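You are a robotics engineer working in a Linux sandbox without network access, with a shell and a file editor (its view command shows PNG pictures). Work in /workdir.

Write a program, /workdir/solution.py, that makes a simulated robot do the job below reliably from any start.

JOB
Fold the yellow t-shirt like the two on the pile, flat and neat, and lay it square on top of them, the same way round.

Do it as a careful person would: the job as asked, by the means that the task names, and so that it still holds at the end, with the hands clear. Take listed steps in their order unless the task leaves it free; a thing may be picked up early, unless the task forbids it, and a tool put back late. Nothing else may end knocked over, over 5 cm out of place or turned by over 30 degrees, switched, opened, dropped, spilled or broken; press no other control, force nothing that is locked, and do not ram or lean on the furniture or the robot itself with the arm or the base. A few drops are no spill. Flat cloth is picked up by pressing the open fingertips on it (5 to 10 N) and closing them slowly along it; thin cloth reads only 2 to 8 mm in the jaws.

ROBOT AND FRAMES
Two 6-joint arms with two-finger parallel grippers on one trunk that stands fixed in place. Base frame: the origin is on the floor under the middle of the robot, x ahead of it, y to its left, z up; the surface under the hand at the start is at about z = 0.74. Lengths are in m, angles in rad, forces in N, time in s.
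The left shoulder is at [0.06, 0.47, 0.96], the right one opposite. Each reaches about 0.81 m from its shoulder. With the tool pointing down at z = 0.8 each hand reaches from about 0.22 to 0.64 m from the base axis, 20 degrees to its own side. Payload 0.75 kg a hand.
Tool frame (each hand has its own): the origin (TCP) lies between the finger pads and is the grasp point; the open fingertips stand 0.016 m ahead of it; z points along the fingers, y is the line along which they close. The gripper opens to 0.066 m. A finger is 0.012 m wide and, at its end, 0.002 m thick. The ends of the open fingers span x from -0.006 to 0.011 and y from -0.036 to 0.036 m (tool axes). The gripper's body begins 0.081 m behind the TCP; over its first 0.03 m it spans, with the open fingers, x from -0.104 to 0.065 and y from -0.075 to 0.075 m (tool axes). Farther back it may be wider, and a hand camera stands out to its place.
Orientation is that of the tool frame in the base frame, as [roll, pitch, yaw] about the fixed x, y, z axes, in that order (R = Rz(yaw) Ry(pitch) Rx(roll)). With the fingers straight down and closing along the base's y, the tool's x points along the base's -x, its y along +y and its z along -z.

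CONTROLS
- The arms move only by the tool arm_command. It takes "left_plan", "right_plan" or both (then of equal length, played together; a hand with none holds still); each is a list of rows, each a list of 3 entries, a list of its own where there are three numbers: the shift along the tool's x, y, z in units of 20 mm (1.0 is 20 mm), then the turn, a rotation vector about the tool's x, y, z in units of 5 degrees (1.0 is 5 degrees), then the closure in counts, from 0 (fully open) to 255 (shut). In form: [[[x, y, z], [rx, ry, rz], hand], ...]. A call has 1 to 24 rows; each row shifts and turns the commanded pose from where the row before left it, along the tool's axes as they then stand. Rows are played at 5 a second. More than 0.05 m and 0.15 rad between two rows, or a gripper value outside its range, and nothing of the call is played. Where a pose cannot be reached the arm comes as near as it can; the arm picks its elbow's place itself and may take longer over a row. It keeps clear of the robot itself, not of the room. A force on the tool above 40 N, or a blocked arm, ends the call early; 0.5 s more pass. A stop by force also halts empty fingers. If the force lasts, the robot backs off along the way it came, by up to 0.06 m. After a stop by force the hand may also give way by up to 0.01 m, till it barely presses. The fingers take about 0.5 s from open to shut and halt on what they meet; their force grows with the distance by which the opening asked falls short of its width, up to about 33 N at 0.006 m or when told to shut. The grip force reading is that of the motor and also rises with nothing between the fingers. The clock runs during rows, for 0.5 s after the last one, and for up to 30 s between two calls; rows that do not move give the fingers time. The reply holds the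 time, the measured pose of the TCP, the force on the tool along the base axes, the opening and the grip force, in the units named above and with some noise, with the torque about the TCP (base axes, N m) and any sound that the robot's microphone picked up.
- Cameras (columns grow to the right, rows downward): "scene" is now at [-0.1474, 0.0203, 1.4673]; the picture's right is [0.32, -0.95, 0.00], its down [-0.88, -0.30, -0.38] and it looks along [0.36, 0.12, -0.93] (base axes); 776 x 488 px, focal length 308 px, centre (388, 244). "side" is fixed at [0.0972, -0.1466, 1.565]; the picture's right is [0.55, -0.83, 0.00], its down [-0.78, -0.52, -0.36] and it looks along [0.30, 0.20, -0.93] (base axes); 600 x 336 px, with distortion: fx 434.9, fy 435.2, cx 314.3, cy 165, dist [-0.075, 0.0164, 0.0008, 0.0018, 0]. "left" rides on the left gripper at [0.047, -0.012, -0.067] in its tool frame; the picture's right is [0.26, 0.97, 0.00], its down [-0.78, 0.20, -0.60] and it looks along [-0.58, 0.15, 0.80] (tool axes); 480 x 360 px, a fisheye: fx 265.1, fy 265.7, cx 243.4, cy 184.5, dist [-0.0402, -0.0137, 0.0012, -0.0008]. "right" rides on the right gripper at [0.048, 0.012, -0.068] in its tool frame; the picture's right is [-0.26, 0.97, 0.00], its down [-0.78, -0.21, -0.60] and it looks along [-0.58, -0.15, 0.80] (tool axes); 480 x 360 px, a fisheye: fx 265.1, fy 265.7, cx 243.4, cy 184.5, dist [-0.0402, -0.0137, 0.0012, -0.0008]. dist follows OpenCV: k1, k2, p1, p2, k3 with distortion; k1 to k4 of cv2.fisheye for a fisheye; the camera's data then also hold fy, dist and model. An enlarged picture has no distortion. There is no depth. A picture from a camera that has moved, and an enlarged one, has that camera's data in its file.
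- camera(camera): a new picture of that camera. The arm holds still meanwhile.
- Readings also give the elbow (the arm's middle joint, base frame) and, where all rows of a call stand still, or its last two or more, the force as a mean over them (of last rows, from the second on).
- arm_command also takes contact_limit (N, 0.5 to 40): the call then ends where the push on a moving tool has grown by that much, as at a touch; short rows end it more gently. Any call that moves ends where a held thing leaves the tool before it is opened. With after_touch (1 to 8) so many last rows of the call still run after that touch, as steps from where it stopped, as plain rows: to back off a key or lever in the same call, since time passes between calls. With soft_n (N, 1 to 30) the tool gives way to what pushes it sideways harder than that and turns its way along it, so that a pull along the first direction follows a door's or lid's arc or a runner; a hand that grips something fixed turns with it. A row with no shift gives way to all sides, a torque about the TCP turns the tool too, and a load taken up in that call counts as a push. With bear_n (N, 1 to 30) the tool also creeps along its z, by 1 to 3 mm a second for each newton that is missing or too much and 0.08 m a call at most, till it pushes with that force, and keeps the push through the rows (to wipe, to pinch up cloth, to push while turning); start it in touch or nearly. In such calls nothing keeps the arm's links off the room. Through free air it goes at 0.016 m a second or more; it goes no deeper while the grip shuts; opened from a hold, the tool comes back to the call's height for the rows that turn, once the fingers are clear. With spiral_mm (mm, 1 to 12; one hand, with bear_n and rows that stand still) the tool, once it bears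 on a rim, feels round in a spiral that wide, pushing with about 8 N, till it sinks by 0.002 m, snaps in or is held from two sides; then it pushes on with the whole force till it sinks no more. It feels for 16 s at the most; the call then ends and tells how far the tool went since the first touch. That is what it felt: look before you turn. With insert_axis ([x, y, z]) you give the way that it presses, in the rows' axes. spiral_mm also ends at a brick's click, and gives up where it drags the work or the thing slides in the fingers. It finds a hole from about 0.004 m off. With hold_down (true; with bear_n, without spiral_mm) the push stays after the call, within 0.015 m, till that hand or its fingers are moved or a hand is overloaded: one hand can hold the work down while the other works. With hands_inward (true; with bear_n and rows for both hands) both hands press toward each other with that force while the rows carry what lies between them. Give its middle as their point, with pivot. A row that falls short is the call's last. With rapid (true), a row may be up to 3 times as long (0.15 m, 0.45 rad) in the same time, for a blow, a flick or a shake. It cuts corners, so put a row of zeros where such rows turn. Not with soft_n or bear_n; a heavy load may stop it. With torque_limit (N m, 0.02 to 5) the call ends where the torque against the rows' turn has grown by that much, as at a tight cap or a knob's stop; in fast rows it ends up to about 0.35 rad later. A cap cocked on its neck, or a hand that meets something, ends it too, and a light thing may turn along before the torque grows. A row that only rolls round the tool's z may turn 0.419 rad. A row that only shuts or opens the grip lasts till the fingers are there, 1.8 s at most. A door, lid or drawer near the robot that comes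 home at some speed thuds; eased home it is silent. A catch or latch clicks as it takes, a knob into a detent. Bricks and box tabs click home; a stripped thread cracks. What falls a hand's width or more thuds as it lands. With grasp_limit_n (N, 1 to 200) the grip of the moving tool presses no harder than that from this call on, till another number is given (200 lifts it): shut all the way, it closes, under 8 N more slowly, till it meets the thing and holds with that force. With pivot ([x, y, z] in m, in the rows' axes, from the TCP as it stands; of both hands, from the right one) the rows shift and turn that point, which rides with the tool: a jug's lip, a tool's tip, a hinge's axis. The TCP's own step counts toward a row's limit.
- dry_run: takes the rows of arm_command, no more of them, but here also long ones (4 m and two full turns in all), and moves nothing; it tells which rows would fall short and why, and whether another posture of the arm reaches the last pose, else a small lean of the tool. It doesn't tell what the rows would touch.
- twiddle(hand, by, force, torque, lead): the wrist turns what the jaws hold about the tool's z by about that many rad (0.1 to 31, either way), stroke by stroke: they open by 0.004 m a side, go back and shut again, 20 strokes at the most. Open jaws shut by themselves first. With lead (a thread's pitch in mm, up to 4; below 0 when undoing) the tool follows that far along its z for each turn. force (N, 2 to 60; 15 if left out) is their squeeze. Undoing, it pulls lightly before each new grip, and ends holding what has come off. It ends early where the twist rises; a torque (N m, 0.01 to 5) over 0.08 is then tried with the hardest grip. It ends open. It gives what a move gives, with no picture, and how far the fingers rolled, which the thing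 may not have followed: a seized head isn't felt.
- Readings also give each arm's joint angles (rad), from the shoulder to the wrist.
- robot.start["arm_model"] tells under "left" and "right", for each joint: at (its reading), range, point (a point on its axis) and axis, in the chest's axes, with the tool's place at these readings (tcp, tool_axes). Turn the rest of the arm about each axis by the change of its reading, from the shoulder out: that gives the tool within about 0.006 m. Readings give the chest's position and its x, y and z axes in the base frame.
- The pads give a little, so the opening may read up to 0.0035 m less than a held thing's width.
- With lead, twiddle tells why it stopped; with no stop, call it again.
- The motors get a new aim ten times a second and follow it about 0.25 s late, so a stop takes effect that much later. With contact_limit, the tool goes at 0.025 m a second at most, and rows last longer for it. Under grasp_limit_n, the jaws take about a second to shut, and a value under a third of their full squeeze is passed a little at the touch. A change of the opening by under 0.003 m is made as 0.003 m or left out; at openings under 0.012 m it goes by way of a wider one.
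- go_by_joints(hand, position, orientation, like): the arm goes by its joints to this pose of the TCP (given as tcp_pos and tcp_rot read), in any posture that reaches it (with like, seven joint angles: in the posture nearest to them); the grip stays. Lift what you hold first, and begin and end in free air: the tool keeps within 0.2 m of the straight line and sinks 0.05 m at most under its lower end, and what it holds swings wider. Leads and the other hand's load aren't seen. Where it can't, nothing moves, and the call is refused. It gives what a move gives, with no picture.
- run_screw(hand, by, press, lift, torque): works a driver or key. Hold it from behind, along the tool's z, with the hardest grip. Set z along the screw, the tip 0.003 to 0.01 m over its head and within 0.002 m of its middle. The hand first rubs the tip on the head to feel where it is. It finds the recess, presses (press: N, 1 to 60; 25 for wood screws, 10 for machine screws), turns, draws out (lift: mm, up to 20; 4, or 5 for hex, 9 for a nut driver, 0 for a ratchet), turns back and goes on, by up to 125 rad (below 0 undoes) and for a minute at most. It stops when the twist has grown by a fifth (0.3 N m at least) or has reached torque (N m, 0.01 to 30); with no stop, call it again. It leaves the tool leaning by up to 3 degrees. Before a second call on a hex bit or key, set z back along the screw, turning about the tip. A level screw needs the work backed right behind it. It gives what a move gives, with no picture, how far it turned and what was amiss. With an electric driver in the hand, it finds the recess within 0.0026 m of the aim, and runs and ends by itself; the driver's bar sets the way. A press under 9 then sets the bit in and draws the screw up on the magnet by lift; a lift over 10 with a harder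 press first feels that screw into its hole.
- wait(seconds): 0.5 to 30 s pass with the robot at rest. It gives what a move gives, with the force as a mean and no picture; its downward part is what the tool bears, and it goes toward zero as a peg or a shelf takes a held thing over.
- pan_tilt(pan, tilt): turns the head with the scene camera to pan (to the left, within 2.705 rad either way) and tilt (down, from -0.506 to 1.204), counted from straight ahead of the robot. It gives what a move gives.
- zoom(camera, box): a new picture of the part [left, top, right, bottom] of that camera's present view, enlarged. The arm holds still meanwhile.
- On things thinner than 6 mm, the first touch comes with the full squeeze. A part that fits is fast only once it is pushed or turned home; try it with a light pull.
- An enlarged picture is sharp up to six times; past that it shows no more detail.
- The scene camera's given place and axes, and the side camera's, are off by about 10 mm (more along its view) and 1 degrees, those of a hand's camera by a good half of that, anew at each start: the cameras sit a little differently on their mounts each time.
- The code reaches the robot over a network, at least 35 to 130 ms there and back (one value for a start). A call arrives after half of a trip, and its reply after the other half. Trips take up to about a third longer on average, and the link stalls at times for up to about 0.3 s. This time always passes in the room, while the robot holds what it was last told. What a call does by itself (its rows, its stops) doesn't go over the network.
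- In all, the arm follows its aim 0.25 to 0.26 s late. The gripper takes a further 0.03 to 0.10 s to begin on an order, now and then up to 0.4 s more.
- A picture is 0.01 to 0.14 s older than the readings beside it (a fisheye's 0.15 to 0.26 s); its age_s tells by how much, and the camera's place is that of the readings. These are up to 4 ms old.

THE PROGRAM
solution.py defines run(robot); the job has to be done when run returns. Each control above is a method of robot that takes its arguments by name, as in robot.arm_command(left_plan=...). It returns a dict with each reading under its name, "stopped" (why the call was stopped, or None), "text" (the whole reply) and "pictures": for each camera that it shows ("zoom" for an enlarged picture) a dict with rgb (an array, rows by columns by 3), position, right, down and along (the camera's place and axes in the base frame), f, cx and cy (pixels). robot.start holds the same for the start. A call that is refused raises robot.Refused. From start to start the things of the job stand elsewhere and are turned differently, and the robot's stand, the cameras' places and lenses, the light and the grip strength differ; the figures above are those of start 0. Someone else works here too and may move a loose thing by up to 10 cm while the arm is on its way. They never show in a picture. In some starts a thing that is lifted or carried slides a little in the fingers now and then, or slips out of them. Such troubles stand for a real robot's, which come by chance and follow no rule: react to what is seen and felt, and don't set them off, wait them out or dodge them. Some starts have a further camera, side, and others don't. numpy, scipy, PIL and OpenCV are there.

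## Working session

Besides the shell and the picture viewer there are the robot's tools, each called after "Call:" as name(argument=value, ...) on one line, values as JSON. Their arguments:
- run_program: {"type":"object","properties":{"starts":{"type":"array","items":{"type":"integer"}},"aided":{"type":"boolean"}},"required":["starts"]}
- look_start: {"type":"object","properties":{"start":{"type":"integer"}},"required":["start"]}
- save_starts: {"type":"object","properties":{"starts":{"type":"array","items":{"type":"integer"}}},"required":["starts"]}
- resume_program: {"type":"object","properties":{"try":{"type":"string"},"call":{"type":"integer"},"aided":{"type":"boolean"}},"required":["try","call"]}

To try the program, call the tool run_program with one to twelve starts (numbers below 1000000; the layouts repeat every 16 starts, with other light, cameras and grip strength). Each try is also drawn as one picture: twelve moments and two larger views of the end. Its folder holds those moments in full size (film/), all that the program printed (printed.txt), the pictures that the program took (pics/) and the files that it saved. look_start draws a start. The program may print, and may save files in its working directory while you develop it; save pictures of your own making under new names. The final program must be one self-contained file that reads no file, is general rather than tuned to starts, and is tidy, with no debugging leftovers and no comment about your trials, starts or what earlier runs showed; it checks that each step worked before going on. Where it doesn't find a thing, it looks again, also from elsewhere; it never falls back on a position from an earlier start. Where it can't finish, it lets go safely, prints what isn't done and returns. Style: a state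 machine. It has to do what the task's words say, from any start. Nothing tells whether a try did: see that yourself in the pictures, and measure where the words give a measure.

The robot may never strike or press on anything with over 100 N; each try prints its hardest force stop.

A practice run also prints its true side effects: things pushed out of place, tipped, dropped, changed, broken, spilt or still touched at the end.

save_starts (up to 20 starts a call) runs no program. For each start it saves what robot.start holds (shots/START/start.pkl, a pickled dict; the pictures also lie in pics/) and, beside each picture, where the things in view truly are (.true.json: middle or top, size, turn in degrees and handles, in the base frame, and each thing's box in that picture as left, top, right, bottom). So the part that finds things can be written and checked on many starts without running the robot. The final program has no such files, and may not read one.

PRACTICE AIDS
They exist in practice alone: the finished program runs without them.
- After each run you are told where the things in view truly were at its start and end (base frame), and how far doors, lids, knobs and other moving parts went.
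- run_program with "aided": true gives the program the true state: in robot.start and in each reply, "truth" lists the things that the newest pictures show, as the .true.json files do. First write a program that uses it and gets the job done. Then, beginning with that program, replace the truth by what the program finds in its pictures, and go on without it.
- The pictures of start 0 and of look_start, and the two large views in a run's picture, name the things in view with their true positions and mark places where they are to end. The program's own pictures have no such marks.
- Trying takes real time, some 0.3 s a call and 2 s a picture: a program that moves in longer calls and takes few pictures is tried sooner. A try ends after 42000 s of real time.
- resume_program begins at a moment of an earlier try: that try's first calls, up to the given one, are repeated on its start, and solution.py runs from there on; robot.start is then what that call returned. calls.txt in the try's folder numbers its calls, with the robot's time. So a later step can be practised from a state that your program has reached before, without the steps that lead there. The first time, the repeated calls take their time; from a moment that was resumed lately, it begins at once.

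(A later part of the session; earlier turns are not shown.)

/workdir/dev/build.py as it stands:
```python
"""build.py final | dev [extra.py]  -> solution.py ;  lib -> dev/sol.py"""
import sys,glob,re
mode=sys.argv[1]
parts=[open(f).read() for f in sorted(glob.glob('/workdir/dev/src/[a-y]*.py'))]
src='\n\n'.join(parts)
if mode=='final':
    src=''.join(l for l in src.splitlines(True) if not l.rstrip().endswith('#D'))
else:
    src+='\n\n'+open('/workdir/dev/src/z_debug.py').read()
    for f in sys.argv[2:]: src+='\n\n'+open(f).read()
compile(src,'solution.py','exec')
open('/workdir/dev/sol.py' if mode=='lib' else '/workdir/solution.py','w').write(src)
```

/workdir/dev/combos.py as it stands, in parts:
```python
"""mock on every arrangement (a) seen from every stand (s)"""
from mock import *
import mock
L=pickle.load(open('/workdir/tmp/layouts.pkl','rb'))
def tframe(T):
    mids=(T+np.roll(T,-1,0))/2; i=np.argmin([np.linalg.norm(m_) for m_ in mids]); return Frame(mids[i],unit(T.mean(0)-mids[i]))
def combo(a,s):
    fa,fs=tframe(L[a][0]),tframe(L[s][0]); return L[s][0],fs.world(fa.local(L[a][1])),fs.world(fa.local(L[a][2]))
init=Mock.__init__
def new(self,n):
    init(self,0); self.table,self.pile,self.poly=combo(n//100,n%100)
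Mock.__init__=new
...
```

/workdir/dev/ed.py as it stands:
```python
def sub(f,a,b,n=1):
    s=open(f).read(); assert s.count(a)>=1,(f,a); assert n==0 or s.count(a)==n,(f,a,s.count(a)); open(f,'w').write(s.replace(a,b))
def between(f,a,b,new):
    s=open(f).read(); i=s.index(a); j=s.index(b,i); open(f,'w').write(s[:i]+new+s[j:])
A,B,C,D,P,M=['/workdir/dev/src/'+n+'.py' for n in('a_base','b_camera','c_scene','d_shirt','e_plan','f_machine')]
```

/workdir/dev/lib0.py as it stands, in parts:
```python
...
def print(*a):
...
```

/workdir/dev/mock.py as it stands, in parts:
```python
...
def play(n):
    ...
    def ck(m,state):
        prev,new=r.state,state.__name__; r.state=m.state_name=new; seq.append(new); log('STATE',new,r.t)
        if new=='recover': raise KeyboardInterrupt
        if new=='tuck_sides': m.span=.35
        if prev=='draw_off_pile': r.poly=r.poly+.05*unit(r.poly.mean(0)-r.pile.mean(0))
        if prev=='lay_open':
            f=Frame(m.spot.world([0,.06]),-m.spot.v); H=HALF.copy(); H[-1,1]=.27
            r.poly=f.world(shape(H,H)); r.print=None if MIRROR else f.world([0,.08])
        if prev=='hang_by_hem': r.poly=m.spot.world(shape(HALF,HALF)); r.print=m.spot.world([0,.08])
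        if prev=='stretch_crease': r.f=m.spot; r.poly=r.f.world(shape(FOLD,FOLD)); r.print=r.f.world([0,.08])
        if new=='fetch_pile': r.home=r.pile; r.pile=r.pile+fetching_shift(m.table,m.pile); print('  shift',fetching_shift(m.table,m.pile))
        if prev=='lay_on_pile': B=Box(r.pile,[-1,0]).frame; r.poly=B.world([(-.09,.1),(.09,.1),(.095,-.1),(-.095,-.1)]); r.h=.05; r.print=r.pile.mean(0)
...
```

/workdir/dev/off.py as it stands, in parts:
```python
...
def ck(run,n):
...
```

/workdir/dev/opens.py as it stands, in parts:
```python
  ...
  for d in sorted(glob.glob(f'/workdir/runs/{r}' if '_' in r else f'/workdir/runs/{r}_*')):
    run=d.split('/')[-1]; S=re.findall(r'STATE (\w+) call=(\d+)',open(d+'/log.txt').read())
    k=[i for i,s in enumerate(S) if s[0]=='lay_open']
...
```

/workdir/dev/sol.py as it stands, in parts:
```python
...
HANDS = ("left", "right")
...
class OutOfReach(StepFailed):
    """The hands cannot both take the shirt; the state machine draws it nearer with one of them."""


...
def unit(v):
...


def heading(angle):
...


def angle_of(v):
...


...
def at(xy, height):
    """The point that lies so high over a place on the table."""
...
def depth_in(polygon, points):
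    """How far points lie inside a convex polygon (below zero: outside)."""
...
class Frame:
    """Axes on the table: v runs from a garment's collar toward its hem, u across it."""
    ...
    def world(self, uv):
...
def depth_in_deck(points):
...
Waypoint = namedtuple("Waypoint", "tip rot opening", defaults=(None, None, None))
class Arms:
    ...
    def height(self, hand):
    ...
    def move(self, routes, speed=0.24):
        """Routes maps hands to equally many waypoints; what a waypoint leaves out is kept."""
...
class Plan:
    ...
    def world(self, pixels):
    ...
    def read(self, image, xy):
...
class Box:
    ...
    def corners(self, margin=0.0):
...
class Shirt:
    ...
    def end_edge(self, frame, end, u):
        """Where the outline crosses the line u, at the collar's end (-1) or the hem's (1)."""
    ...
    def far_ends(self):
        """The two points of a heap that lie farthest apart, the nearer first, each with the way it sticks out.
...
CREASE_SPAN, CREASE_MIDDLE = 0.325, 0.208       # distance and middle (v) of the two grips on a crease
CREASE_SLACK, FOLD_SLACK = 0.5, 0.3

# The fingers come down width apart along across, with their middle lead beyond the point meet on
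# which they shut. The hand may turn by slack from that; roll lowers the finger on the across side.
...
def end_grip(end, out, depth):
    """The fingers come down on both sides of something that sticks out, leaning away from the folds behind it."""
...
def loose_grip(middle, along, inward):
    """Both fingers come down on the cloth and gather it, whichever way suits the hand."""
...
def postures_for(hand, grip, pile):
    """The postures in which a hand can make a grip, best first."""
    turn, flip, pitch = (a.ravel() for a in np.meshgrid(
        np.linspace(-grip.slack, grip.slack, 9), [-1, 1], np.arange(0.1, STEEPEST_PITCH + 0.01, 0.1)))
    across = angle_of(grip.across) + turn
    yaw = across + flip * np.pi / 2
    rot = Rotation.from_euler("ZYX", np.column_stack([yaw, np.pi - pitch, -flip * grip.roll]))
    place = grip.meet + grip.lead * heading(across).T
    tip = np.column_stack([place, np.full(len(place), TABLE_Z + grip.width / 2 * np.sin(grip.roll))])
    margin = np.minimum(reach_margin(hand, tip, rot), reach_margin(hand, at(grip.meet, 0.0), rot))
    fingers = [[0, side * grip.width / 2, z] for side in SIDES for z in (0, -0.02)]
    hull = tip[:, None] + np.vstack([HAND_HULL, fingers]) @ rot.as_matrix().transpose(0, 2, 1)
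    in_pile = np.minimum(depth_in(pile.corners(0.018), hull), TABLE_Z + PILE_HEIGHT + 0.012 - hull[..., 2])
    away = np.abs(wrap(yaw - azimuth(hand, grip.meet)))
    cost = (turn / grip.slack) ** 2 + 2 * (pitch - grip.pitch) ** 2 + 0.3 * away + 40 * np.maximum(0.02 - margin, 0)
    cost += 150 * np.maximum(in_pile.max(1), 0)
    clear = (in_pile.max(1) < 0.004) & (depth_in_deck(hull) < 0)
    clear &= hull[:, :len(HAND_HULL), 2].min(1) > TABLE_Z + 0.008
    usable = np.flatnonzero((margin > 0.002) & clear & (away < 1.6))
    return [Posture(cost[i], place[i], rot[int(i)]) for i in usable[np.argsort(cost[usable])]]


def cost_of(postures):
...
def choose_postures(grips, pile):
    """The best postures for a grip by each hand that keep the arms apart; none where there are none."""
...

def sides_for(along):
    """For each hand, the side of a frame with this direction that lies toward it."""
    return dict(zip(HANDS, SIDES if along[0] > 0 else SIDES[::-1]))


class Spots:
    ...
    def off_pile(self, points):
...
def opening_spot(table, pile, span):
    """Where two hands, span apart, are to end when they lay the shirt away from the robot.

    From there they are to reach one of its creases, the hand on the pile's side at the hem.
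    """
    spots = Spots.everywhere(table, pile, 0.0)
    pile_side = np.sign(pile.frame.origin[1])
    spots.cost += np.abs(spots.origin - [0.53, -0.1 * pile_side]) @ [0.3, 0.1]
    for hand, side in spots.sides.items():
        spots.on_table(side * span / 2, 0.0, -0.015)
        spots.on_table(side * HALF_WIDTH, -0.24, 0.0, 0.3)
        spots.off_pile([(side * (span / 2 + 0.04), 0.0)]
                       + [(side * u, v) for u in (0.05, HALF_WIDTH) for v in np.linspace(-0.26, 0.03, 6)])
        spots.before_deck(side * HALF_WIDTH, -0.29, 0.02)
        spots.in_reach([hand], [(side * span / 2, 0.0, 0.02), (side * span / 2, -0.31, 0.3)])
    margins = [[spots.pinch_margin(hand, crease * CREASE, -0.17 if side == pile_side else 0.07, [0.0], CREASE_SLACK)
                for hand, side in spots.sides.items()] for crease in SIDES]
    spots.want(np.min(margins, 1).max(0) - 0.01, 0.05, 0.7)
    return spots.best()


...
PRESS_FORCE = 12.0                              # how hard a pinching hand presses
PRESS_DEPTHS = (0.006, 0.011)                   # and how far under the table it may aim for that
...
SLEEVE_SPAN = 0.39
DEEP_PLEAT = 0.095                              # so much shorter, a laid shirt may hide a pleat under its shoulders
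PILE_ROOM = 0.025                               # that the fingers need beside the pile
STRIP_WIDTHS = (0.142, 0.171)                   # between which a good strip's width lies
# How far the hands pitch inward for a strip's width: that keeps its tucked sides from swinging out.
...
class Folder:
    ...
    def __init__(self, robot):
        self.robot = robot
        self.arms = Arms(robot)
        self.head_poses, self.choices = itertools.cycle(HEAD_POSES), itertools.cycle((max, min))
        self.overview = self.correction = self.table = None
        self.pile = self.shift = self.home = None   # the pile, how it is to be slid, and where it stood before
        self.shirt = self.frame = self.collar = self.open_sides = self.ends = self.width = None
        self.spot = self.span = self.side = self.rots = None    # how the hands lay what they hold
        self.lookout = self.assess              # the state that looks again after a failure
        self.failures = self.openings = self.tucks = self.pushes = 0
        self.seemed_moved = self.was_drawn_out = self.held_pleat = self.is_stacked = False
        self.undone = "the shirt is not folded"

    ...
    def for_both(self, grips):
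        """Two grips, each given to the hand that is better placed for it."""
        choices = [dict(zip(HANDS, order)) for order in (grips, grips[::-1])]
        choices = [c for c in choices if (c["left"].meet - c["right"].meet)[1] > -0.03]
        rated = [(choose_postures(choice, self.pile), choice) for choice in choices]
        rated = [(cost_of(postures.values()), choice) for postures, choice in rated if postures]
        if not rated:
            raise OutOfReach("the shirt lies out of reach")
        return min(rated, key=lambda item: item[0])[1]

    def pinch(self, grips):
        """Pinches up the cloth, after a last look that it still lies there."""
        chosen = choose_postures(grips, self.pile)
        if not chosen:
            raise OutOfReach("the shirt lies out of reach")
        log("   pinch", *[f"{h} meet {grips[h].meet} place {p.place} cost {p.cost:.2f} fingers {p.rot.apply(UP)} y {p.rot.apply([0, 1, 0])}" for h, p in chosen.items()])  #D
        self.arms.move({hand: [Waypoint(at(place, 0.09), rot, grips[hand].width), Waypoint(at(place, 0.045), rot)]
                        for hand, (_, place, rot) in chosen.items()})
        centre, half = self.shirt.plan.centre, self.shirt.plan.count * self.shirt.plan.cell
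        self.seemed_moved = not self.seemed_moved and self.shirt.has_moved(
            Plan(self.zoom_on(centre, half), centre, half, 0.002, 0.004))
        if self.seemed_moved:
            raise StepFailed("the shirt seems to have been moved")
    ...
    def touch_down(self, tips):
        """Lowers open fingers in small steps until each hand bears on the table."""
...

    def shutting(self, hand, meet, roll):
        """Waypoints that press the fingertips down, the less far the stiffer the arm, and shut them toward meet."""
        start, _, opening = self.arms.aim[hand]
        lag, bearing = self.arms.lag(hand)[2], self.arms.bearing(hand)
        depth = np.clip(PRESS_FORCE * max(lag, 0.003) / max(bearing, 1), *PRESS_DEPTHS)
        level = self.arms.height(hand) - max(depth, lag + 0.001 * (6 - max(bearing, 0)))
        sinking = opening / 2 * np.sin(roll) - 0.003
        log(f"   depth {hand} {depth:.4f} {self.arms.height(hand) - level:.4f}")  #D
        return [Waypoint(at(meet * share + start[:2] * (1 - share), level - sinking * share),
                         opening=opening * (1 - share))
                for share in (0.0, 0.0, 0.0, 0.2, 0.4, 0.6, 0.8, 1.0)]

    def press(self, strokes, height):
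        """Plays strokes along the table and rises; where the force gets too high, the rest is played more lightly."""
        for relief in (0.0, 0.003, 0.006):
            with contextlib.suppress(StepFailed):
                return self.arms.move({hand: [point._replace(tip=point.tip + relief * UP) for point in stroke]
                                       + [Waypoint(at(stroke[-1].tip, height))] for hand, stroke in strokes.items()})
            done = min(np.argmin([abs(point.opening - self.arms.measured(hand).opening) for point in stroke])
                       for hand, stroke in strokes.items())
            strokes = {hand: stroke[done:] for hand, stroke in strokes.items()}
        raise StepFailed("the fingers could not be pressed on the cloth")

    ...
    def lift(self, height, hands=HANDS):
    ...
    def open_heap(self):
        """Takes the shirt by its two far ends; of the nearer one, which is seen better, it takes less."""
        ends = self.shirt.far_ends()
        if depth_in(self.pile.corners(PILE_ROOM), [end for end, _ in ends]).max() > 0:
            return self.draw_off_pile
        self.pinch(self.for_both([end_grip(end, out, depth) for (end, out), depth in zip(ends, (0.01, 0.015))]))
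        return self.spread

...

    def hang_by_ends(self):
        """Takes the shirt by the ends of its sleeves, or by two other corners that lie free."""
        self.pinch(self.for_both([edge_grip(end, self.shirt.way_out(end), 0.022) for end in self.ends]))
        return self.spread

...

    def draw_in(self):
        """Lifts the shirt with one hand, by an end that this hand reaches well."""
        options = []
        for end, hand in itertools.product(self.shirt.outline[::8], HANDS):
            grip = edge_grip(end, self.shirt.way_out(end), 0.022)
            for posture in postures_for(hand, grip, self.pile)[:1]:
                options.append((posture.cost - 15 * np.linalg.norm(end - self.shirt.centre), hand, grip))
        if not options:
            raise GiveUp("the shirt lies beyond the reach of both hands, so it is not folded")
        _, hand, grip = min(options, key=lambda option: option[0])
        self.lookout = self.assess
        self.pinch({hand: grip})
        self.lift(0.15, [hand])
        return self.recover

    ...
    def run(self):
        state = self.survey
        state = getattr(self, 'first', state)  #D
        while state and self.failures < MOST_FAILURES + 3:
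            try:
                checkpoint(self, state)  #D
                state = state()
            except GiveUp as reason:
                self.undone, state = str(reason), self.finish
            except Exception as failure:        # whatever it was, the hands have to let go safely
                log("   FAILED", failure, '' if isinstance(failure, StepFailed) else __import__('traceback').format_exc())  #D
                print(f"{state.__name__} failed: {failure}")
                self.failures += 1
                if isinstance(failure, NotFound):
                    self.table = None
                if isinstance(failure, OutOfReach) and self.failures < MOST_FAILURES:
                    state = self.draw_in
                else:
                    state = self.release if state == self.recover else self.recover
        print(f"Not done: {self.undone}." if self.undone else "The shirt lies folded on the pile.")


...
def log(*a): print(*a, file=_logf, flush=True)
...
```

View /workdir/tmp/a.jpg

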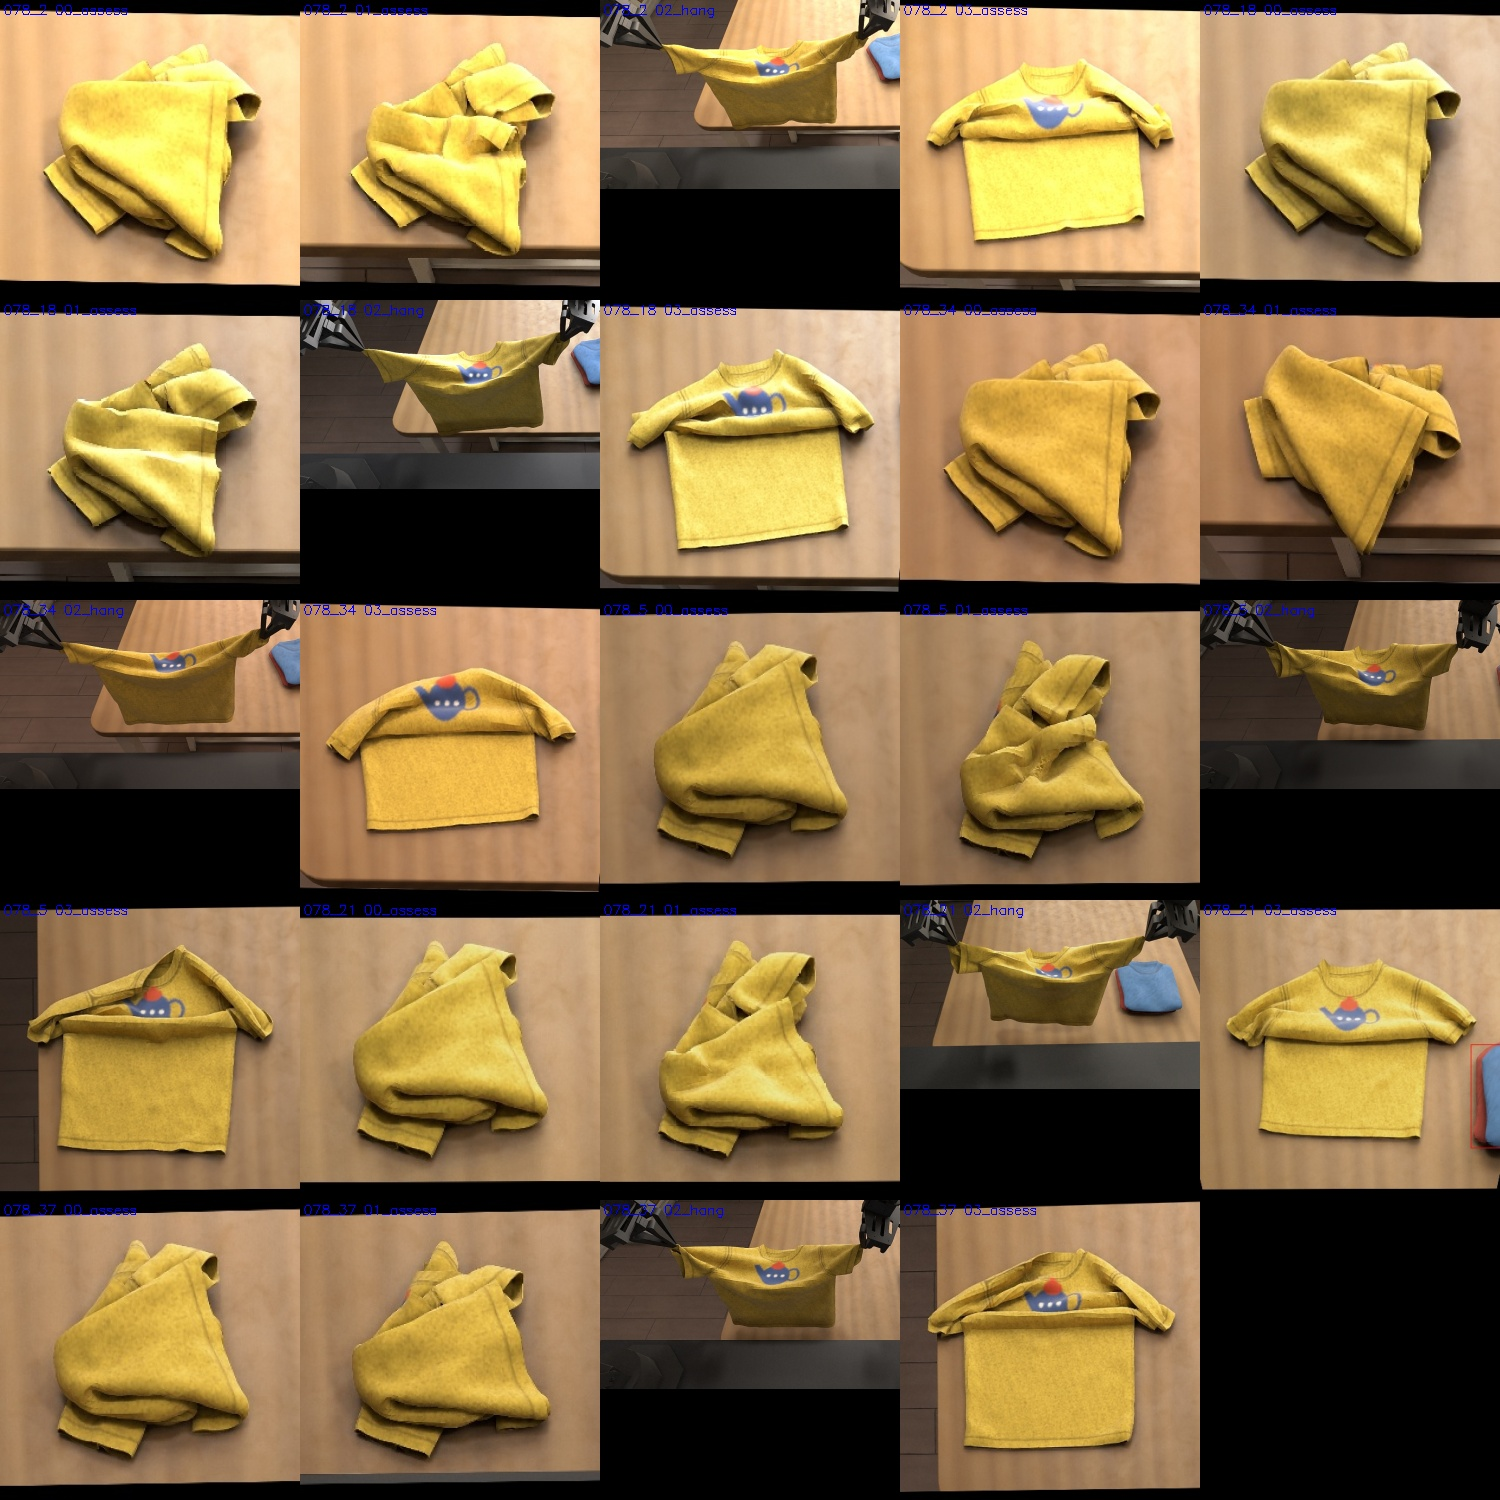

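```bash
cd /workdir; for s in 18 21; do echo == $s; sed -n '/SLIDE/,/STATE lay_open/p' runs/078_start$s/log.txt | cut -c1-260; done; grep "truth look" runs/078_start18/log.txt | cut -c1-200
```

```text
== 18
   SLIDE press [(array([0.436, 0.232]), array([0.019, 1.   ])), (array([0.518, 0.012]), array([ 0.093, -0.996]))] [0.477 0.122] [0.468 0.122]
  . t=16.4 real=28 n=12 l:[0.479 0.121 0.788] lag[ 3 -1  3] F[-3  2  4] o=60.0
  . t=17.6 real=65 n=3 l:[0.482 0.12  0.756] lag[ 5 -2  9] F[-1  2  7] o=60.0
  . t=18.3 real=90 n=1 l:[0.483 0.119 0.755] lag[ 6 -3 13] F[-1  0 10] o=60.0
  . t=20.9 real=174 n=10 l:[0.377 0.127 0.831] lag[-1  5 -9] F[ 0 -1 -7] o=60.0
STATE assess call=16 t=20.9 real=174
  . t=23.7 real=187 n=11 l:[0.238 0.497 1.005] lag[-2 -3 -5] F[-2  0 -6] o=31.9 r:[ 0.238 -0.498  1.006] lag[-2  2 -4] F[ 2  1 -1] o=31.9
   truth look [[0.29, 0.11, 0.742], [0.347, 0.043, 0.751], [0.431, 0.011, 0.755], [0.366, 0.22, 0.741]] [0.493, 0.066, 0.761] open 0.24 top 0.791 corners [[0.272, 0.055], [0.426, 0.004], [0.489, 0.089], [0.363, 0.233]]
   pile ends [31.684 32.221 36.251 35.713] [0.817 0.856 1.612 0.715]
   pile ends [28.558 32.789 38.132 33.901] [0.791 0.828 1.658 0.723]
   hem 0.44 area 0.030 print False frame [ 0.138 -0.074] [0.856 0.518]
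STATE choose_opening call=20 t=23.7 real=189
   upper 0.34
STATE open_heap call=20 t=23.7 real=189
   pinch left meet [0.353 0.221] place [0.347 0.219] cost 0.25 fingers [ 0.139 -0.547 -0.825] y [0.969 0.246 0.   ] right meet [0.432 0.022] place [0.438 0.021] cost 0.22 fingers [ 0.073  0.56  -0.825] y [-0.992  0.129  0.   ]
  . t=27.7 real=193 n=15 l:[0.347 0.218 0.788] lag[ 0 -1  3] F[-2  1  3] o=40.1 r:[0.439 0.02  0.787] lag[ 1 -1  2] F[-8 -9  3] o=45.1
  . t=28.9 real=212 n=3 l:[0.348 0.219 0.75 ] lag[ 0 -1  3] F[-5  3  4] o=40.1 r:[0.437 0.022 0.75 ] lag[0 0 3] F[-8 -8  4] o=45.1
  . t=29.6 real=228 n=1 l:[0.349 0.219 0.747] lag[1 0 5] F[-9 10 19] o=40.8 r:[0.438 0.022 0.744] lag[0 0 2] F[-9 -9  5] o=45.1
  . t=30.4 real=242 n=1 r:[0.438 0.022 0.74 ] lag[0 0 2] F[-8 -9  5] o=45.1
   roll left -0.4 T[0.41, 0.39, -0.23] right -0.4 T[-0.11, 0.11, 0.16]
   depth left 0.0060 0.0060
   depth right 0.0110 0.0110
  . t=32.8 real=288 n=9 l:[0.353 0.219 0.768] lag[ 0 -2 -2] F[ 5 -3 -8] o=1.7 r:[0.431 0.023 0.757] lag[ -1  -1 -13] F[ 9  8 -7] o=2.2
STATE spread call=26 t=32.8 real=288
   spot [0.54 0.19] [0.996 0.087]
  . t=34.0 real=319 n=3 l:[0.352 0.22  0.864] lag[-2 -1 -6] F[-1 -1 -6] o=1.7 r:[0.428 0.02  0.851] lag[ -4  -3 -19] F[ 1  2 -6] o=2.2
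  . t=36.1 real=352 n=7 l:[0.279 0.289 1.075] lag[-2  1 -5] F[-1  1 -6] o=1.7 r:[0.3   0.048 1.081] lag[-1 -1  1] F[ -8 -15 -10] o=2.2
  . t=36.9 real=362 n=1 l:[0.281 0.302 1.079] lag[ 1  0 -1] F[ 7 -4  3] o=1.7 r:[0.305 0.035 1.07 ] lag[  2   2 -10] F[11 19  9] o=2.2
  . t=37.6 real=371 n=1 l:[0.279 0.317 1.079] lag[ 1  0 -1] F[ 6 -4  4] o=1.7 r:[0.306 0.02  1.07 ] lag[  2   2 -10] F[10 19  7] o=2.2
  . t=38.4 real=380 n=1 l:[0.277 0.332 1.08 ] lag[0 0 0] F[ 6 -2  3] o=1.7 r:[0.307 0.005 1.071] lag[ 1  1 -9] F[ 9 17  7] o=2.2
  . t=39.1 real=393 n=1 l:[0.276 0.348 1.079] lag[ 1  0 -1] F[ 7 -3  4] o=1.7 r:[ 0.309 -0.009  1.071] lag[ 2  2 -9] F[10 15  7] o=2.2
  . t=39.9 real=405 n=1 l:[0.275 0.363 1.079] lag[ 1  0 -1] F[ 6 -2  4] o=1.7 r:[ 0.309 -0.024  1.073] lag[ 2  2 -7] F[ 9 14  6] o=2.2
   span 0.3879609524401907 0.39
STATE lay_open call=34 t=39.9 real=407
== 21
   SLIDE press [(array([0.365, 0.089]), array([-0.409,  0.913])), (array([ 0.535, -0.076]), array([ 0.324, -0.946]))] [0.45  0.007] [ 0.445 -0.005]
  . t=15.2 real=30 n=16 l:[0.451 0.006 0.792] lag[ 1 -1  7] F[ 2 -1  4] o=60.1
  . t=16.4 real=70 n=3 l:[0.453 0.004 0.758] lag[ 3 -2 11] F[-5  7  8] o=59.8
  . t=18.8 real=153 n=9 l:[0.35  0.011 0.827] lag[ -1   5 -13] F[ 0  1 -6] o=60.1
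STATE assess call=15 t=18.8 real=153
  . t=21.9 real=169 n=13 l:[0.237 0.501 1.009] lag[-3  1 -1] F[-3 -2 -5] o=31.9 r:[ 0.239 -0.499  1.006] lag[-1  1 -4] F[ 2 -1 -3] o=31.9
   truth look [[0.286, -0.041, 0.742], [0.365, -0.071, 0.753], [0.457, -0.062, 0.765], [0.303, 0.093, 0.741]] [0.488, 0.017, 0.764] open 0.24 top 0.791 corners [[0.294, 0.102], [0.293, -0.097], [0.46, -0.061], [0.475, 0.033]]
   pile ends [29.602 31.795 35.871 33.678] [0.814 0.826 1.527 0.833]
   pile ends [28.769 33.192 37.82  33.397] [0.757 0.838 1.682 0.723]
   hem 0.47 area 0.030 print False frame [ 0.261 -0.297] [0.451 0.892]
STATE choose_opening call=19 t=21.9 real=171
   upper 0.38
STATE open_heap call=19 t=21.9 real=171
   pinch left meet [0.299 0.083] place [0.294 0.08 ] cost 0.16 fingers [ 0.123 -0.269 -0.955] y [0.91  0.416 0.   ] right meet [ 0.464 -0.063] place [ 0.47  -0.063] cost 0.31 fingers [-0.016  0.564 -0.825] y [-1.    -0.029  0.   ]
  . t=25.5 real=177 n=13 l:[0.297 0.081 0.789] lag[3 1 4] F[-3  3  3] o=40.0 r:[ 0.468 -0.065  0.786] lag[-2 -2  1] F[-9 -7  4] o=45.1
  . t=26.7 real=205 n=3 l:[0.295 0.076 0.754] lag[ 4 -4  7] F[ 2 -3  4] o=40.0 r:[ 0.471 -0.063  0.75 ] lag[ 0 -1  3] F[-11  -8   8] o=45.1
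  . t=27.5 real=225 n=1 l:[0.291 0.079 0.745] lag[-1 -1  3] F[-5  8  4] o=40.0 r:[ 0.472 -0.062  0.75 ] lag[1 0 8] F[-11 -10  13] o=45.5
  . t=28.2 real=242 n=1 l:[0.291 0.078 0.743] lag[ 0 -2  5] F[-6  7  6] o=39.8
   roll left 2.9 T[-0.1, -0.26, -0.04] right -0.4 T[-0.23, 0.41, 0.33]
   depth left 0.0110 0.0110
   depth right 0.0110 0.0110
  . t=30.8 real=300 n=9 l:[0.295 0.082 0.764] lag[-2  0 -6] F[ 4 -7 -7] o=2.0 r:[ 0.464 -0.063  0.757] lag[ -1   0 -13] F[12  9 -7] o=1.1
STATE spread call=25 t=30.8 real=300
   spot [0.53 0.01] [1. 0.]
  . t=32.2 real=328 n=3 l:[0.295 0.084 0.861] lag[-2  1 -9] F[ 0  1 -7] o=2.0 r:[ 0.461 -0.064  0.851] lag[ -4  -2 -19] F[ 0  1 -7] o=1.1
  . t=34.1 real=359 n=7 l:[0.276 0.13  1.073] lag[-4  0 -7] F[ 0 -1 -6] o=1.8 r:[ 0.281 -0.109  1.069] lag[  1   1 -11] F[ 1  2 -5] o=1.1
  . t=34.9 real=370 n=1 l:[0.28  0.143 1.079] lag[ 0 -2 -1] F[ 6 -9  5] o=1.8 r:[ 0.281 -0.122  1.077] lag[ 1  3 -3] F[7 9 3] o=1.1
  . t=35.6 real=380 n=1 l:[0.28  0.158 1.079] lag[ 0 -2 -1] F[ 6 -8  4] o=1.8 r:[ 0.282 -0.138  1.076] lag[ 2  2 -4] F[7 9 4] o=1.1
  . t=36.4 real=393 n=1 l:[0.282 0.173 1.079] lag[ 2 -2 -1] F[ 6 -8  3] o=1.8 r:[ 0.282 -0.154  1.077] lag[ 2  1 -3] F[7 9 3] o=1.1
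  . t=37.2 real=407 n=1 l:[0.281 0.189 1.081] lag[ 1 -1  1] F[ 6 -8  3] o=1.8 r:[ 0.282 -0.169  1.078] lag[ 2  1 -2] F[7 8 4] o=1.1
  . t=38.0 real=417 n=1 l:[0.282 0.204 1.081] lag[ 2 -1  1] F[ 6 -7  3] o=1.8 r:[ 0.283 -0.184  1.078] lag[ 3  1 -2] F[7 8 4] o=1.1
   span 0.3882712016862977 0.39
STATE lay_open call=33 t=38.0 real=419
   truth look [[0.377, 0.11, 0.742], [0.437, 0.041, 0.755], [0.509, 0.02, 0.752], [0.449, 0.222, 0.741]] [0.568, 0.065, 0.755] open 0.24 top 0.8 corners [[0.359, 0.055], [0.507, 0.009], [0.571, 0.091]
   truth look [[0.29, 0.11, 0.742], [0.347, 0.043, 0.751], [0.431, 0.011, 0.755], [0.366, 0.22, 0.741]] [0.493, 0.066, 0.761] open 0.24 top 0.791 corners [[0.272, 0.055], [0.426, 0.004], [0.489, 0.089
   truth look [[0.325, 0.303, 0.742], [0.363, 0.012, 0.749], [0.542, -0.025, 0.756], [0.507, 0.375, 0.754]] [0.643, 0.179, 0.742] open 0.75 top 0.773 corners [[0.325, 0.303], [0.363, 0.012], [0.611, 0
```

```bash
cd /workdir/dev; cat > spotstat.py <<'EOF'
from off import *
rows=[]
for d in sorted(glob.glob('/workdir/runs/0[67]*_start*')):
    run=d.split('/')[-1]
    if run[:3] not in('060','064','069','074','076','078') or not os.path.exists(d+'/log.txt'): continue
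    L=open(d+'/log.txt').read(); st=re.findall(r'STATE (\w+) call=(\d+)',L)
    names=[s for s,_ in st]
    if 'lay_open' not in names: continue
    i=names.index('lay_open')
    if i+2>=len(st): continue
    try: a=ck(run,int(st[i][1])); b=ck(run,int(st[i+2][1]))
    except Exception as e: continue
    nxt=[n for n in names[i+2:] if n!='choose_opening'][0]
    n=int(run.split('start')[1])
    hand=a.spot.world([[-.22,-.035]])
    rows.append((n%16,run,a.spot.origin.round(2),round(np.degrees(angle_of(a.spot.v))),nxt,(1000*(b.pile.frame.origin-a.pile.frame.origin)).round(),round(-1000*depth_in(a.pile.corners(),hand)[0])))
for r in sorted(rows,key=lambda r:r[:2]): print(*r)
EOF
python3 build.py lib x_par.py; python3 spotstat.py
```

```text
0 060_start160 [0.52 0.15] 0 hang_by_crease [0. 0.] 109
0 069_start176 [0.53 0.16] 0 hang_by_crease [-0. -0.] 121
0 074_start192 [0.52 0.15] 0 hang_by_crease [-0.  0.] 107
1 069_start177 [0.53 0.06] 10 hang_by_crease [-0. -0.] 57
1 074_start193 [0.53 0.06] 10 hang_by_crease [-0. -0.] 56
1 076_start225 [0.53 0.06] 10 hang_by_crease [-0. -0.] 57
2 060_start162 [0.54 0.19] 5 hang_by_crease [-0.  0.] 56
2 069_start178 [0.54 0.19] 5 hang_by_crease [0. 0.] 56
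2 074_start194 [0.54 0.19] 5 hang_by_crease [ 0. -0.] 57
2 078_start18 [0.54 0.19] 5 hang_by_crease [-0.  0.] 57
2 078_start2 [0.53 0.19] 5 hang_by_crease [-0. -0.] 58
2 078_start34 [0.54 0.19] 5 hang_by_ends [-0. -0.] 55
3 060_start163 [0.52 0.15] 0 hang_by_crease [0. 0.] 109
3 069_start179 [0.52 0.15] 0 hang_by_crease [-0. -0.] 109
3 074_start195 [0.52 0.15] 0 hang_by_crease [-0. -0.] 115
4 064_start164 [0.53 0.16] 0 hang_by_crease [-0.  0.] 103
4 069_start180 [0.53 0.16] 0 hang_by_crease [ 0. -0.] 99
4 074_start196 [0.53 0.16] 0 hang_by_crease [-0.  0.] 97
4 076_start212 [0.53 0.16] 0 hang_by_ends [-0.  0.] 101
5 064_start165 [0.53 0.01] 0 hang_by_crease [-13. -14.] 5
5 069_start181 [0.52 0.15] 0 hang_by_crease [0. 0.] 129
5 074_start197 [0.52 0.15] 0 hang_by_crease [0. 0.] 128
5 076_start213 [0.52 0.15] 0 hang_by_crease [0. 0.] 132
5 078_start21 [0.53 0.01] 0 hang_by_crease [-15. -16.] 2
5 078_start37 [0.52 0.15] 0 hang_by_ends [0. 0.] 130
5 078_start5 [0.52 0.15] 0 hang_by_ends [-0.  0.] 131
6 064_start166 [0.53 0.16] 0 hang_by_crease [ 0. -0.] 62
6 069_start182 [0.53 0.16] 0 hang_by_crease [-0. -0.] 61
6 074_start198 [0.53 0.16] 0 hang_by_crease [0. 0.] 60
6 076_start214 [0.53 0.16] 0 hang_by_crease [ 0. -0.] 59
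7 064_start167 [0.53 0.  ] 0 hang_by_crease [-0.  0.] 160
7 069_start183 [0.53 0.  ] 0 hang_by_crease [0. 1.] 156
7 074_start199 [0.53 0.  ] 0 hang_by_crease [-0.  0.] 156
7 076_start215 [0.53 0.  ] 0 hang_by_crease [0. 0.] 158
8 064_start168 [0.53 0.17] 5 hang_by_crease [-0. -0.] 39
8 069_start184 [0.53 0.17] 5 hang_by_crease [-0. -1.] 41
8 076_start216 [0.53 0.17] 5 hang_by_crease [ 0. -0.] 40
9 060_start153 [0.52 0.15] 0 hang_by_crease [0. 0.] 110
9 064_start169 [0.52 0.15] 0 hang_by_crease [0. 0.] 112
9 069_start185 [0.52 0.15] 0 hang_by_crease [ 0. -0.] 113
9 076_start217 [0.52 0.15] 0 hang_by_crease [0. 0.] 110
10 064_start170 [ 0.62 -0.02] 30 open_heap [0. 0.] 222
11 060_start155 [0.52 0.15] 0 hang_by_crease [0. 0.] 154
11 064_start171 [0.52 0.15] 0 hang_by_crease [0. 0.] 156
11 069_start187 [0.53 0.16] 0 hang_by_crease [-0.  0.] 170
11 076_start219 [0.52 0.15] 0 hang_by_crease [0. 0.] 159
12 060_start156 [0.53 0.16] 0 hang_by_crease [-0.  0.] 136
12 064_start172 [0.52 0.15] 0 hang_by_crease [-0. -0.] 128
12 074_start188 [0.52 0.15] 0 hang_by_crease [0. 0.] 126
12 076_start220 [0.53 0.16] 0 hang_by_crease [-0. -0.] 136
13 064_start173 [0.52 0.15] 0 hang_by_crease [-0.  0.] 101
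13 074_start189 [0.52 0.15] 0 hang_by_crease [-0. -0.] 103
13 076_start221 [0.52 0.15] 0 hang_by_crease [ 0. -0.] 108
14 060_start158 [0.52 0.15] 0 hang_by_crease [-0.  0.] 74
14 064_start174 [0.52 0.15] 0 hang_by_crease [-0. -0.] 78
14 074_start190 [0.52 0.15] 0 hang_by_crease [0. 0.] 74
14 076_start222 [0.53 0.16] 0 hang_by_crease [0. 0.] 84
15 060_start159 [0.53 0.17] 5 hang_by_crease [-12. -20.] 1
15 064_start175 [0.53 0.17] 5 hang_by_crease [-12. -18.] 4
15 074_start191 [0.53 0.17] 5 hang_by_crease [-12. -19.] 2
15 076_start223 [0.53 0.17] 5 hang_by_crease [-11. -18.] 5
```

```bash
cd /workdir/dev; cat > /tmp/e.py <<'EOF'
from ed import *
sub(P,'''        spots.off_pile([(side * (span / 2 + 0.04), 0.0)]
''','''        spots.off_pile([(side * (span / 2 + 0.035), v) for v in (-0.05, 0.0)]
''')
EOF
PYTHONPATH=. python3 /tmp/e.py; python3 build.py lib x_par.py; python3 - <<'EOF'
from off import *
for run in '074_start192 074_start193 074_start194 064_start165 074_start197 074_start198 076_start216 074_start190 074_start191 076_start223'.split():
    L=open(f'/workdir/runs/{run}/log.txt').read(); n=int(re.search(r'STATE lay_open call=(\d+)',L).group(1)); m=ck(run,n)
    s=opening_spot(m.table,m.pile,SLEEVE_SPAN)
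    print(run,int(run[9:])%16,m.spot.origin,m.spot.v,'->',s.origin,s.v,round(-1000*depth_in(m.pile.corners(),s.world([[-.22,-.035]]))[0]),'left end on table',depth_in(m.table,s.world([.195,0])).round(3),depth_in(m.table,s.world([.145,-.24])).round(3))
EOF
```

```text
074_start192 0 [0.52 0.15] [1. 0.] -> [0.52 0.15] [1. 0.] 107 left end on table 0.009 0.054
074_start193 1 [0.53 0.06] [0.985 0.174] -> [0.53 0.06] [0.985 0.174] 56 left end on table 0.068 0.025
074_start194 2 [0.54 0.19] [0.996 0.087] -> [0.53 0.18] [1. 0.] 57 left end on table 0.086 0.01
064_start165 5 [0.53 0.01] [1. 0.] -> [0.51 0.14] [1. 0.] 118 left end on table 0.012 0.053
074_start197 5 [0.52 0.15] [1. 0.] -> [0.52 0.15] [1. 0.] 128 left end on table 0.006 0.054
074_start198 6 [0.53 0.16] [1. 0.] -> [0.53 0.16] [1. 0.] 60 left end on table 0.101 0.065
076_start216 8 [0.53 0.17] [0.996 0.087] -> [0.53 0.18] [0.996 0.087] 50 left end on table 0.074 0.064
074_start190 14 [0.52 0.15] [1. 0.] -> [0.52 0.15] [1. 0.] 74 left end on table 0.01 0.058
074_start191 15 [0.53 0.17] [0.996 0.087] -> [0.54 0.18] [0.966 0.259] 51 left end on table 0.088 0.055
076_start223 15 [0.53 0.17] [0.996 0.087] -> [0.53 0.19] [0.966 0.259] 46 left end on table 0.081 0.045
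```

```bash
cd /workdir/dev; cat ed.py; cat > /tmp/e.py <<'EOF'
from ed import *
sub(A,'''    """The hands cannot both take the shirt; the state machine draws it nearer with one of them."""
''','''    """The hands can make none of these choices of grips; the state machine slides the shirt to where they can."""

    def __init__(self, *choices):
        super().__init__("the shirt lies out of reach")
        self.choices = choices
''')
sub(M,'''PILE_ROOM = 0.025                               # that the fingers need beside the pile
''','')
sub(P,'''CREASE_SLACK, FOLD_SLACK = 0.5, 0.3
''','''CREASE_SLACK, FOLD_SLACK = 0.5, 0.3
PILE_ROOM = 0.033                               # that a grip needs beside the pile
''')
sub(P,'''    clear = (in_pile.max(1) < 0.004) & (depth_in_deck(hull) < 0)
''','''    clear = (in_pile.max(1) < 0.004) & (depth_in(pile.corners(), grip.meet) < -PILE_ROOM) & (depth_in_deck(hull) < 0)
''')
sub(P,'''def sides_for(along):''','''def sliding_shift(choices, outline, table, pile):
    """How to slide a shirt so that the hands can make one of these choices of grips; None where that does not help."""
    options = []
    for way, turn, grips in itertools.product((0.05, 0.08, 0.11, 0.15), np.radians(np.arange(0, 360, 30)), choices):
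        shift = way * heading(turn)
        astray = max(-depth_in(table, outline + shift).min(), depth_in(pile.corners(0.02), outline + shift).max(), 0)
        tried = [[postures_for(hand, grip._replace(meet=grip.meet + share * shift), pile)[:1]
                  for hand, grip in grips.items()] for share in (0.6, 1.0)]
        if astray < 0.06 and all(tried[0] + tried[1]):
            options.append((cost_of(best for best, in tried[0]) + 5 * way + 40 * astray, shift, grips))
    for _, shift, grips in sorted(options, key=lambda option: option[0])[:12]:
        if choose_postures({hand: grip._replace(meet=grip.meet + shift) for hand, grip in grips.items()}, pile):
            return shift
    return None


def sides_for(along):''')
sub(M,'''        if not rated:
            raise OutOfReach("the shirt lies out of reach")''','''        if not rated:
            raise OutOfReach(*choices)''')
sub(M,'''        if not chosen:
            raise OutOfReach("the shirt lies out of reach")''','''        if not chosen:
            raise OutOfReach(grips)''')
between(M,'    def shutting(self','    def press(self','''    def pressing_level(self, hand):
        """The height to aim for so that a hand that has touched down presses; the less low, the stiffer the arm."""
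        lag, bearing = self.arms.lag(hand)[2], self.arms.bearing(hand)
        depth = np.clip(PRESS_FORCE * max(lag, 0.003) / max(bearing, 1), *PRESS_DEPTHS)
        log(f"   depth {hand} {depth:.4f}")  #D
        return self.arms.height(hand) - max(depth, lag + 0.001 * (6 - max(bearing, 0)))

    def shutting(self, hand, meet, roll):
        """Waypoints that press the fingertips down and shut them toward meet."""
        start, _, opening = self.arms.aim[hand]
        level, sinking = self.pressing_level(hand), opening / 2 * np.sin(roll) - 0.003
        return [Waypoint(at(meet * share + start[:2] * (1 - share), level - sinking * share),
                         opening=opening * (1 - share))
                for share in (0.0, 0.0, 0.0, 0.2, 0.4, 0.6, 0.8, 1.0)]

''')
between(M,'        ends = self.shirt.far_ends()\n        if depth_in','    def hang_by_ends','''        grips = [end_grip(end, out, depth) for (end, out), depth in zip(self.shirt.far_ends(), (0.01, 0.015))]
        self.pinch(self.for_both(grips))
        return self.spread

''')
sub(M,'''    def draw_in(self):
        """Lifts the shirt with one hand, by an end that this hand reaches well."""
''','''    def slide_shirt(self):
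        """Slides the shirt under the open fingertips of one hand: a heap by its middle, a flat one by its front."""
        shift = sliding_shift(self.wanted, self.shirt.outline, self.table, self.pile)
        log("   slide", shift)  #D
        if shift is None:
            return self.draw_out
        frame, options = Frame(self.shirt.centre, shift), []
        front = self.shirt.end_edge(frame, 1, 0.0) - 0.04 if self.shirt.area > 0.045 else 0.0
        for back, hand in itertools.product(np.arange(0, front + 0.06, 0.02), HANDS):
            place = frame.world([0.0, front - back])
            start, end = (postures_for(hand, loose_grip(xy, frame.u, frame.v), self.pile)
                          for xy in (place, place + shift))
            if start and end:
                options.append((start[0].cost + end[0].cost + 40 * back, hand, start[0]))
        if not options:
            return self.draw_out
        _, hand, (_, place, rot) = min(options, key=lambda option: option[0])
        self.arms.move({hand: [Waypoint(at(place, 0.11), rot, 0.06), Waypoint(at(place, 0.045))]})
        self.touch_down({hand: at(place, 0.0)})
        level = self.pressing_level(hand) + 0.002
        self.arms.move({hand: [Waypoint(at(place + share * shift, level)) for share in (0.0, 1.1)]}, 0.08)
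        self.lift(0.1, [hand])
        return self.lookout

    def draw_out(self):
        """Lifts the shirt with one hand, by an end that this hand reaches well."""
''')
sub(M,'''                    state = self.draw_in
''','''                    self.wanted, state = failure.choices, self.slide_shirt
''')
sub(M,'''        self.lookout = self.assess              # the state that looks again after a failure
''','''        self.lookout = self.assess              # the state that looks again after a failure
        self.wanted = ()                        # the choices of grips that were out of reach
''')
EOF
PYTHONPATH=. python3 /tmp/e.py; python3 build.py lib x_par.py; python3 - <<'EOF'
s=open('mock.py').read()
s=s.replace("        if prev=='draw_off_pile': r.poly=r.poly+.05*unit(r.poly.mean(0)-r.pile.mean(0))\n","""        if new=='slide_shirt':
            d=sliding_shift(m.wanted,m.shirt.outline,m.table,m.pile); print('  slide',d)
            if d is not None:
                r.poly=r.poly+.9*d
                if r.print is not None: r.print=r.print+.9*d
""")
open('mock.py','w').write(s)
EOF
A="0 1400 1 1401 2 402 502 602 802 1402"; B="1502 6 506 1406 7 1407 607 807 510 1110"
(OMP_NUM_THREADS=1 python3 combos.py $A > ../tmp/c1.txt 2>&1 &  OMP_NUM_THREADS=1 python3 combos.py $B > ../tmp/c2.txt 2>&1; wait); cat ../tmp/c1.txt ../tmp/c2.txt | grep -v "lies folded" | sed 's/np.float64//g; s/lay_op assess hang_b stretc tuck_s check_/../; s/take_s lay_on flatte check_ finish/../' | cut -c1-220
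```

```text
def sub(f,a,b,n=1):
    s=open(f).read(); assert s.count(a)>=1,(f,a); assert n==0 or s.count(a)==n,(f,a,s.count(a)); open(f,'w').write(s.replace(a,b))
def between(f,a,b,new):
    s=open(f).read(); i=s.index(a); j=s.index(b,i); open(f,'w').write(s[:i]+new+s[j:])
A,B,C,D,P,M=['/workdir/dev/src/'+n+'.py' for n in('a_base','b_camera','c_scene','d_shirt','e_plan','f_machine')]
0 t=130 reach 0.0001 gap -0.001 .. .. {} [0.65 0.11] [-1.  0.]
open_heap failed: the shirt lies out of reach
  slide [-0.04   0.069]
1400 t=142 reach 0.0000 gap -0.001 assess choose open_h spread .. .. {} [0.65 0.11] [-1.  0.]
  shift [0.009 0.069]
Not done: the folded shirt does not lie square on the pile.
1 t=152 reach 0.0000 gap -0.001 .. fetch_ check_ .. return finish {('pile', 'return_pile', 'right'): (0.012)} [0.66 0.07] [-1.  0.]
open_heap failed: the shirt lies out of reach
  slide [-0.04   0.069]
  shift [-0.012  0.074]
1401 t=166 reach 0.0001 gap -0.003 assess choose open_h spread .. fetch_ check_ .. return finish {('pile', 'return_pile', 'right'): (0.012)} [0.66 0.12] [-1.  0.]
Not done: the folded shirt does not lie square on the pile.
2 t=130 reach 0.0000 gap -0.005 .. .. {} [0.68 0.12] [-1.  0.]
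open_heap failed: the shirt lies out of reach
  slide [-0.043 -0.025]
402 t=145 reach 0.0001 gap -0.005 assess choose open_h spread .. .. {('pile', 'open_heap', 'right'): (0.004)} [0.68 0.12] [-1.  0.]
open_heap failed: the shirt lies out of reach
  slide [-0.15  0.  ]
502 t=144 reach 0.0001 gap -0.005 assess choose open_h spread .. .. {} [0.67 0.13] [-1.  0.]
open_heap failed: the shirt lies out of reach
  slide [-0.069 -0.04 ]
  shift [0.017 0.073]
take_strip failed: the shirt lies out of reach
  slide [-0.05  0.  ]
602 t=182 reach 0.0001 gap -0.005 assess choose open_h spread .. fetch_ check_ take_s slide_ check_ .. return finish {('pile', 'return_pile', 'right'): (0.008)} [0.68 0.15] [-1.  0.]
open_heap failed: the shirt lies out of reach
  slide [-0.043  0.025]
802 t=145 reach 0.0000 gap -0.005 assess choose open_h spread .. .. {} [0.67 0.13] [-1.  0.]
open_heap failed: the shirt lies out of reach
  slide [-0.075  0.13 ]
1402 t=145 reach 0.0001 gap -0.005 assess choose open_h spread .. .. {} [0.68 0.13] [-1.  0.]
open_heap failed: the shirt lies out of reach
  slide [-0.055  0.095]
1502 t=143 reach 0.0000 gap -0.005 assess choose open_h spread .. .. {} [0.68 0.13] [-1.  0.]
Not done: the folded shirt does not lie square on the pile.
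6 t=129 reach 0.0002 gap -0.003 .. .. {} [0.65 0.12] [-1.  0.]
open_heap failed: the shirt lies out of reach
  slide [-0.069 -0.04 ]
506 t=141 reach 0.0000 gap -0.001 assess choose open_h spread .. .. {} [0.65 0.11] [-1.  0.]
open_heap failed: the shirt lies out of reach
  slide [-0.095  0.055]
1406 t=140 reach 0.0001 gap -0.005 assess choose open_h spread .. .. {('pile', 'open_heap', 'right'): (0.003), ('pile', 'lay_open', 'right'): (0.001)} [0.65 0.14] [-1.  0.]
  shift [0.024 0.199]
Not done: the folded shirt does not lie square on the pile.
7 t=156 reach 0.0001 gap -0.001 .. fetch_ check_ .. return finish {('pile', 'return_pile', 'right'): (0.011)} [0.65 0.06] [-1.  0.]
open_heap failed: the shirt lies out of reach
  slide [-0.04   0.069]
  shift [-0.03   0.172]
1407 t=166 reach 0.0002 gap -0.001 assess choose open_h spread .. fetch_ check_ .. return finish {('pile', 'return_pile', 'right'): (0.012)} [0.65 0.06] [-1.  0.]
  shift [0.06  0.284]
  shift [0.016 0.073]
take_strip failed: the shirt lies out of reach
  slide [-0.11  0.  ]
Not done: the pile is not back in its place.
607 t=225 reach 0.0000 gap -0.005 .. fetch_ check_ fetch_ check_ take_s slide_ check_ .. return return return finish {('pile', 'take_strip', 'right'): (0.01), ('pile', 'return_pile', 'right'): (0.016)} [0.68 0.08] [-1.  
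  shift [0.089 0.266]
  shift [0.046 0.132]
check_strip failed: the pile is not in view
807 t=93 reach 0.0001 gap 0.022 .. fetch_ check_ fetch_ check_ recove {} [0.64 0.09] [-1.    0.09]
open_heap failed: the shirt lies out of reach
  slide [-0.069  0.04 ]
  shift [-0.03   0.033]
take_strip failed: the shirt lies out of reach
  slide [-0.05  0.  ]
lay_on_pile failed: the left hand would touch the robot's deck
510 t=143 reach 0.0001 gap -0.004 assess choose open_h spread .. fetch_ check_ take_s slide_ check_ take_s lay_on recove {} [0.67 0.09] [-0.82 -0.57]
open_heap failed: the shirt lies out of reach
  slide [-0.095  0.055]
check_strip failed: the pile is not in view
1110 t=82 reach 0.0001 gap 0.024 assess choose open_h spread .. recove {('pile', 'open_heap', 'right'): (0.004), ('pile', 'tuck_sides', 'right'): (0.002)} [0.59 0.03] [-0.71 -0.71]
```

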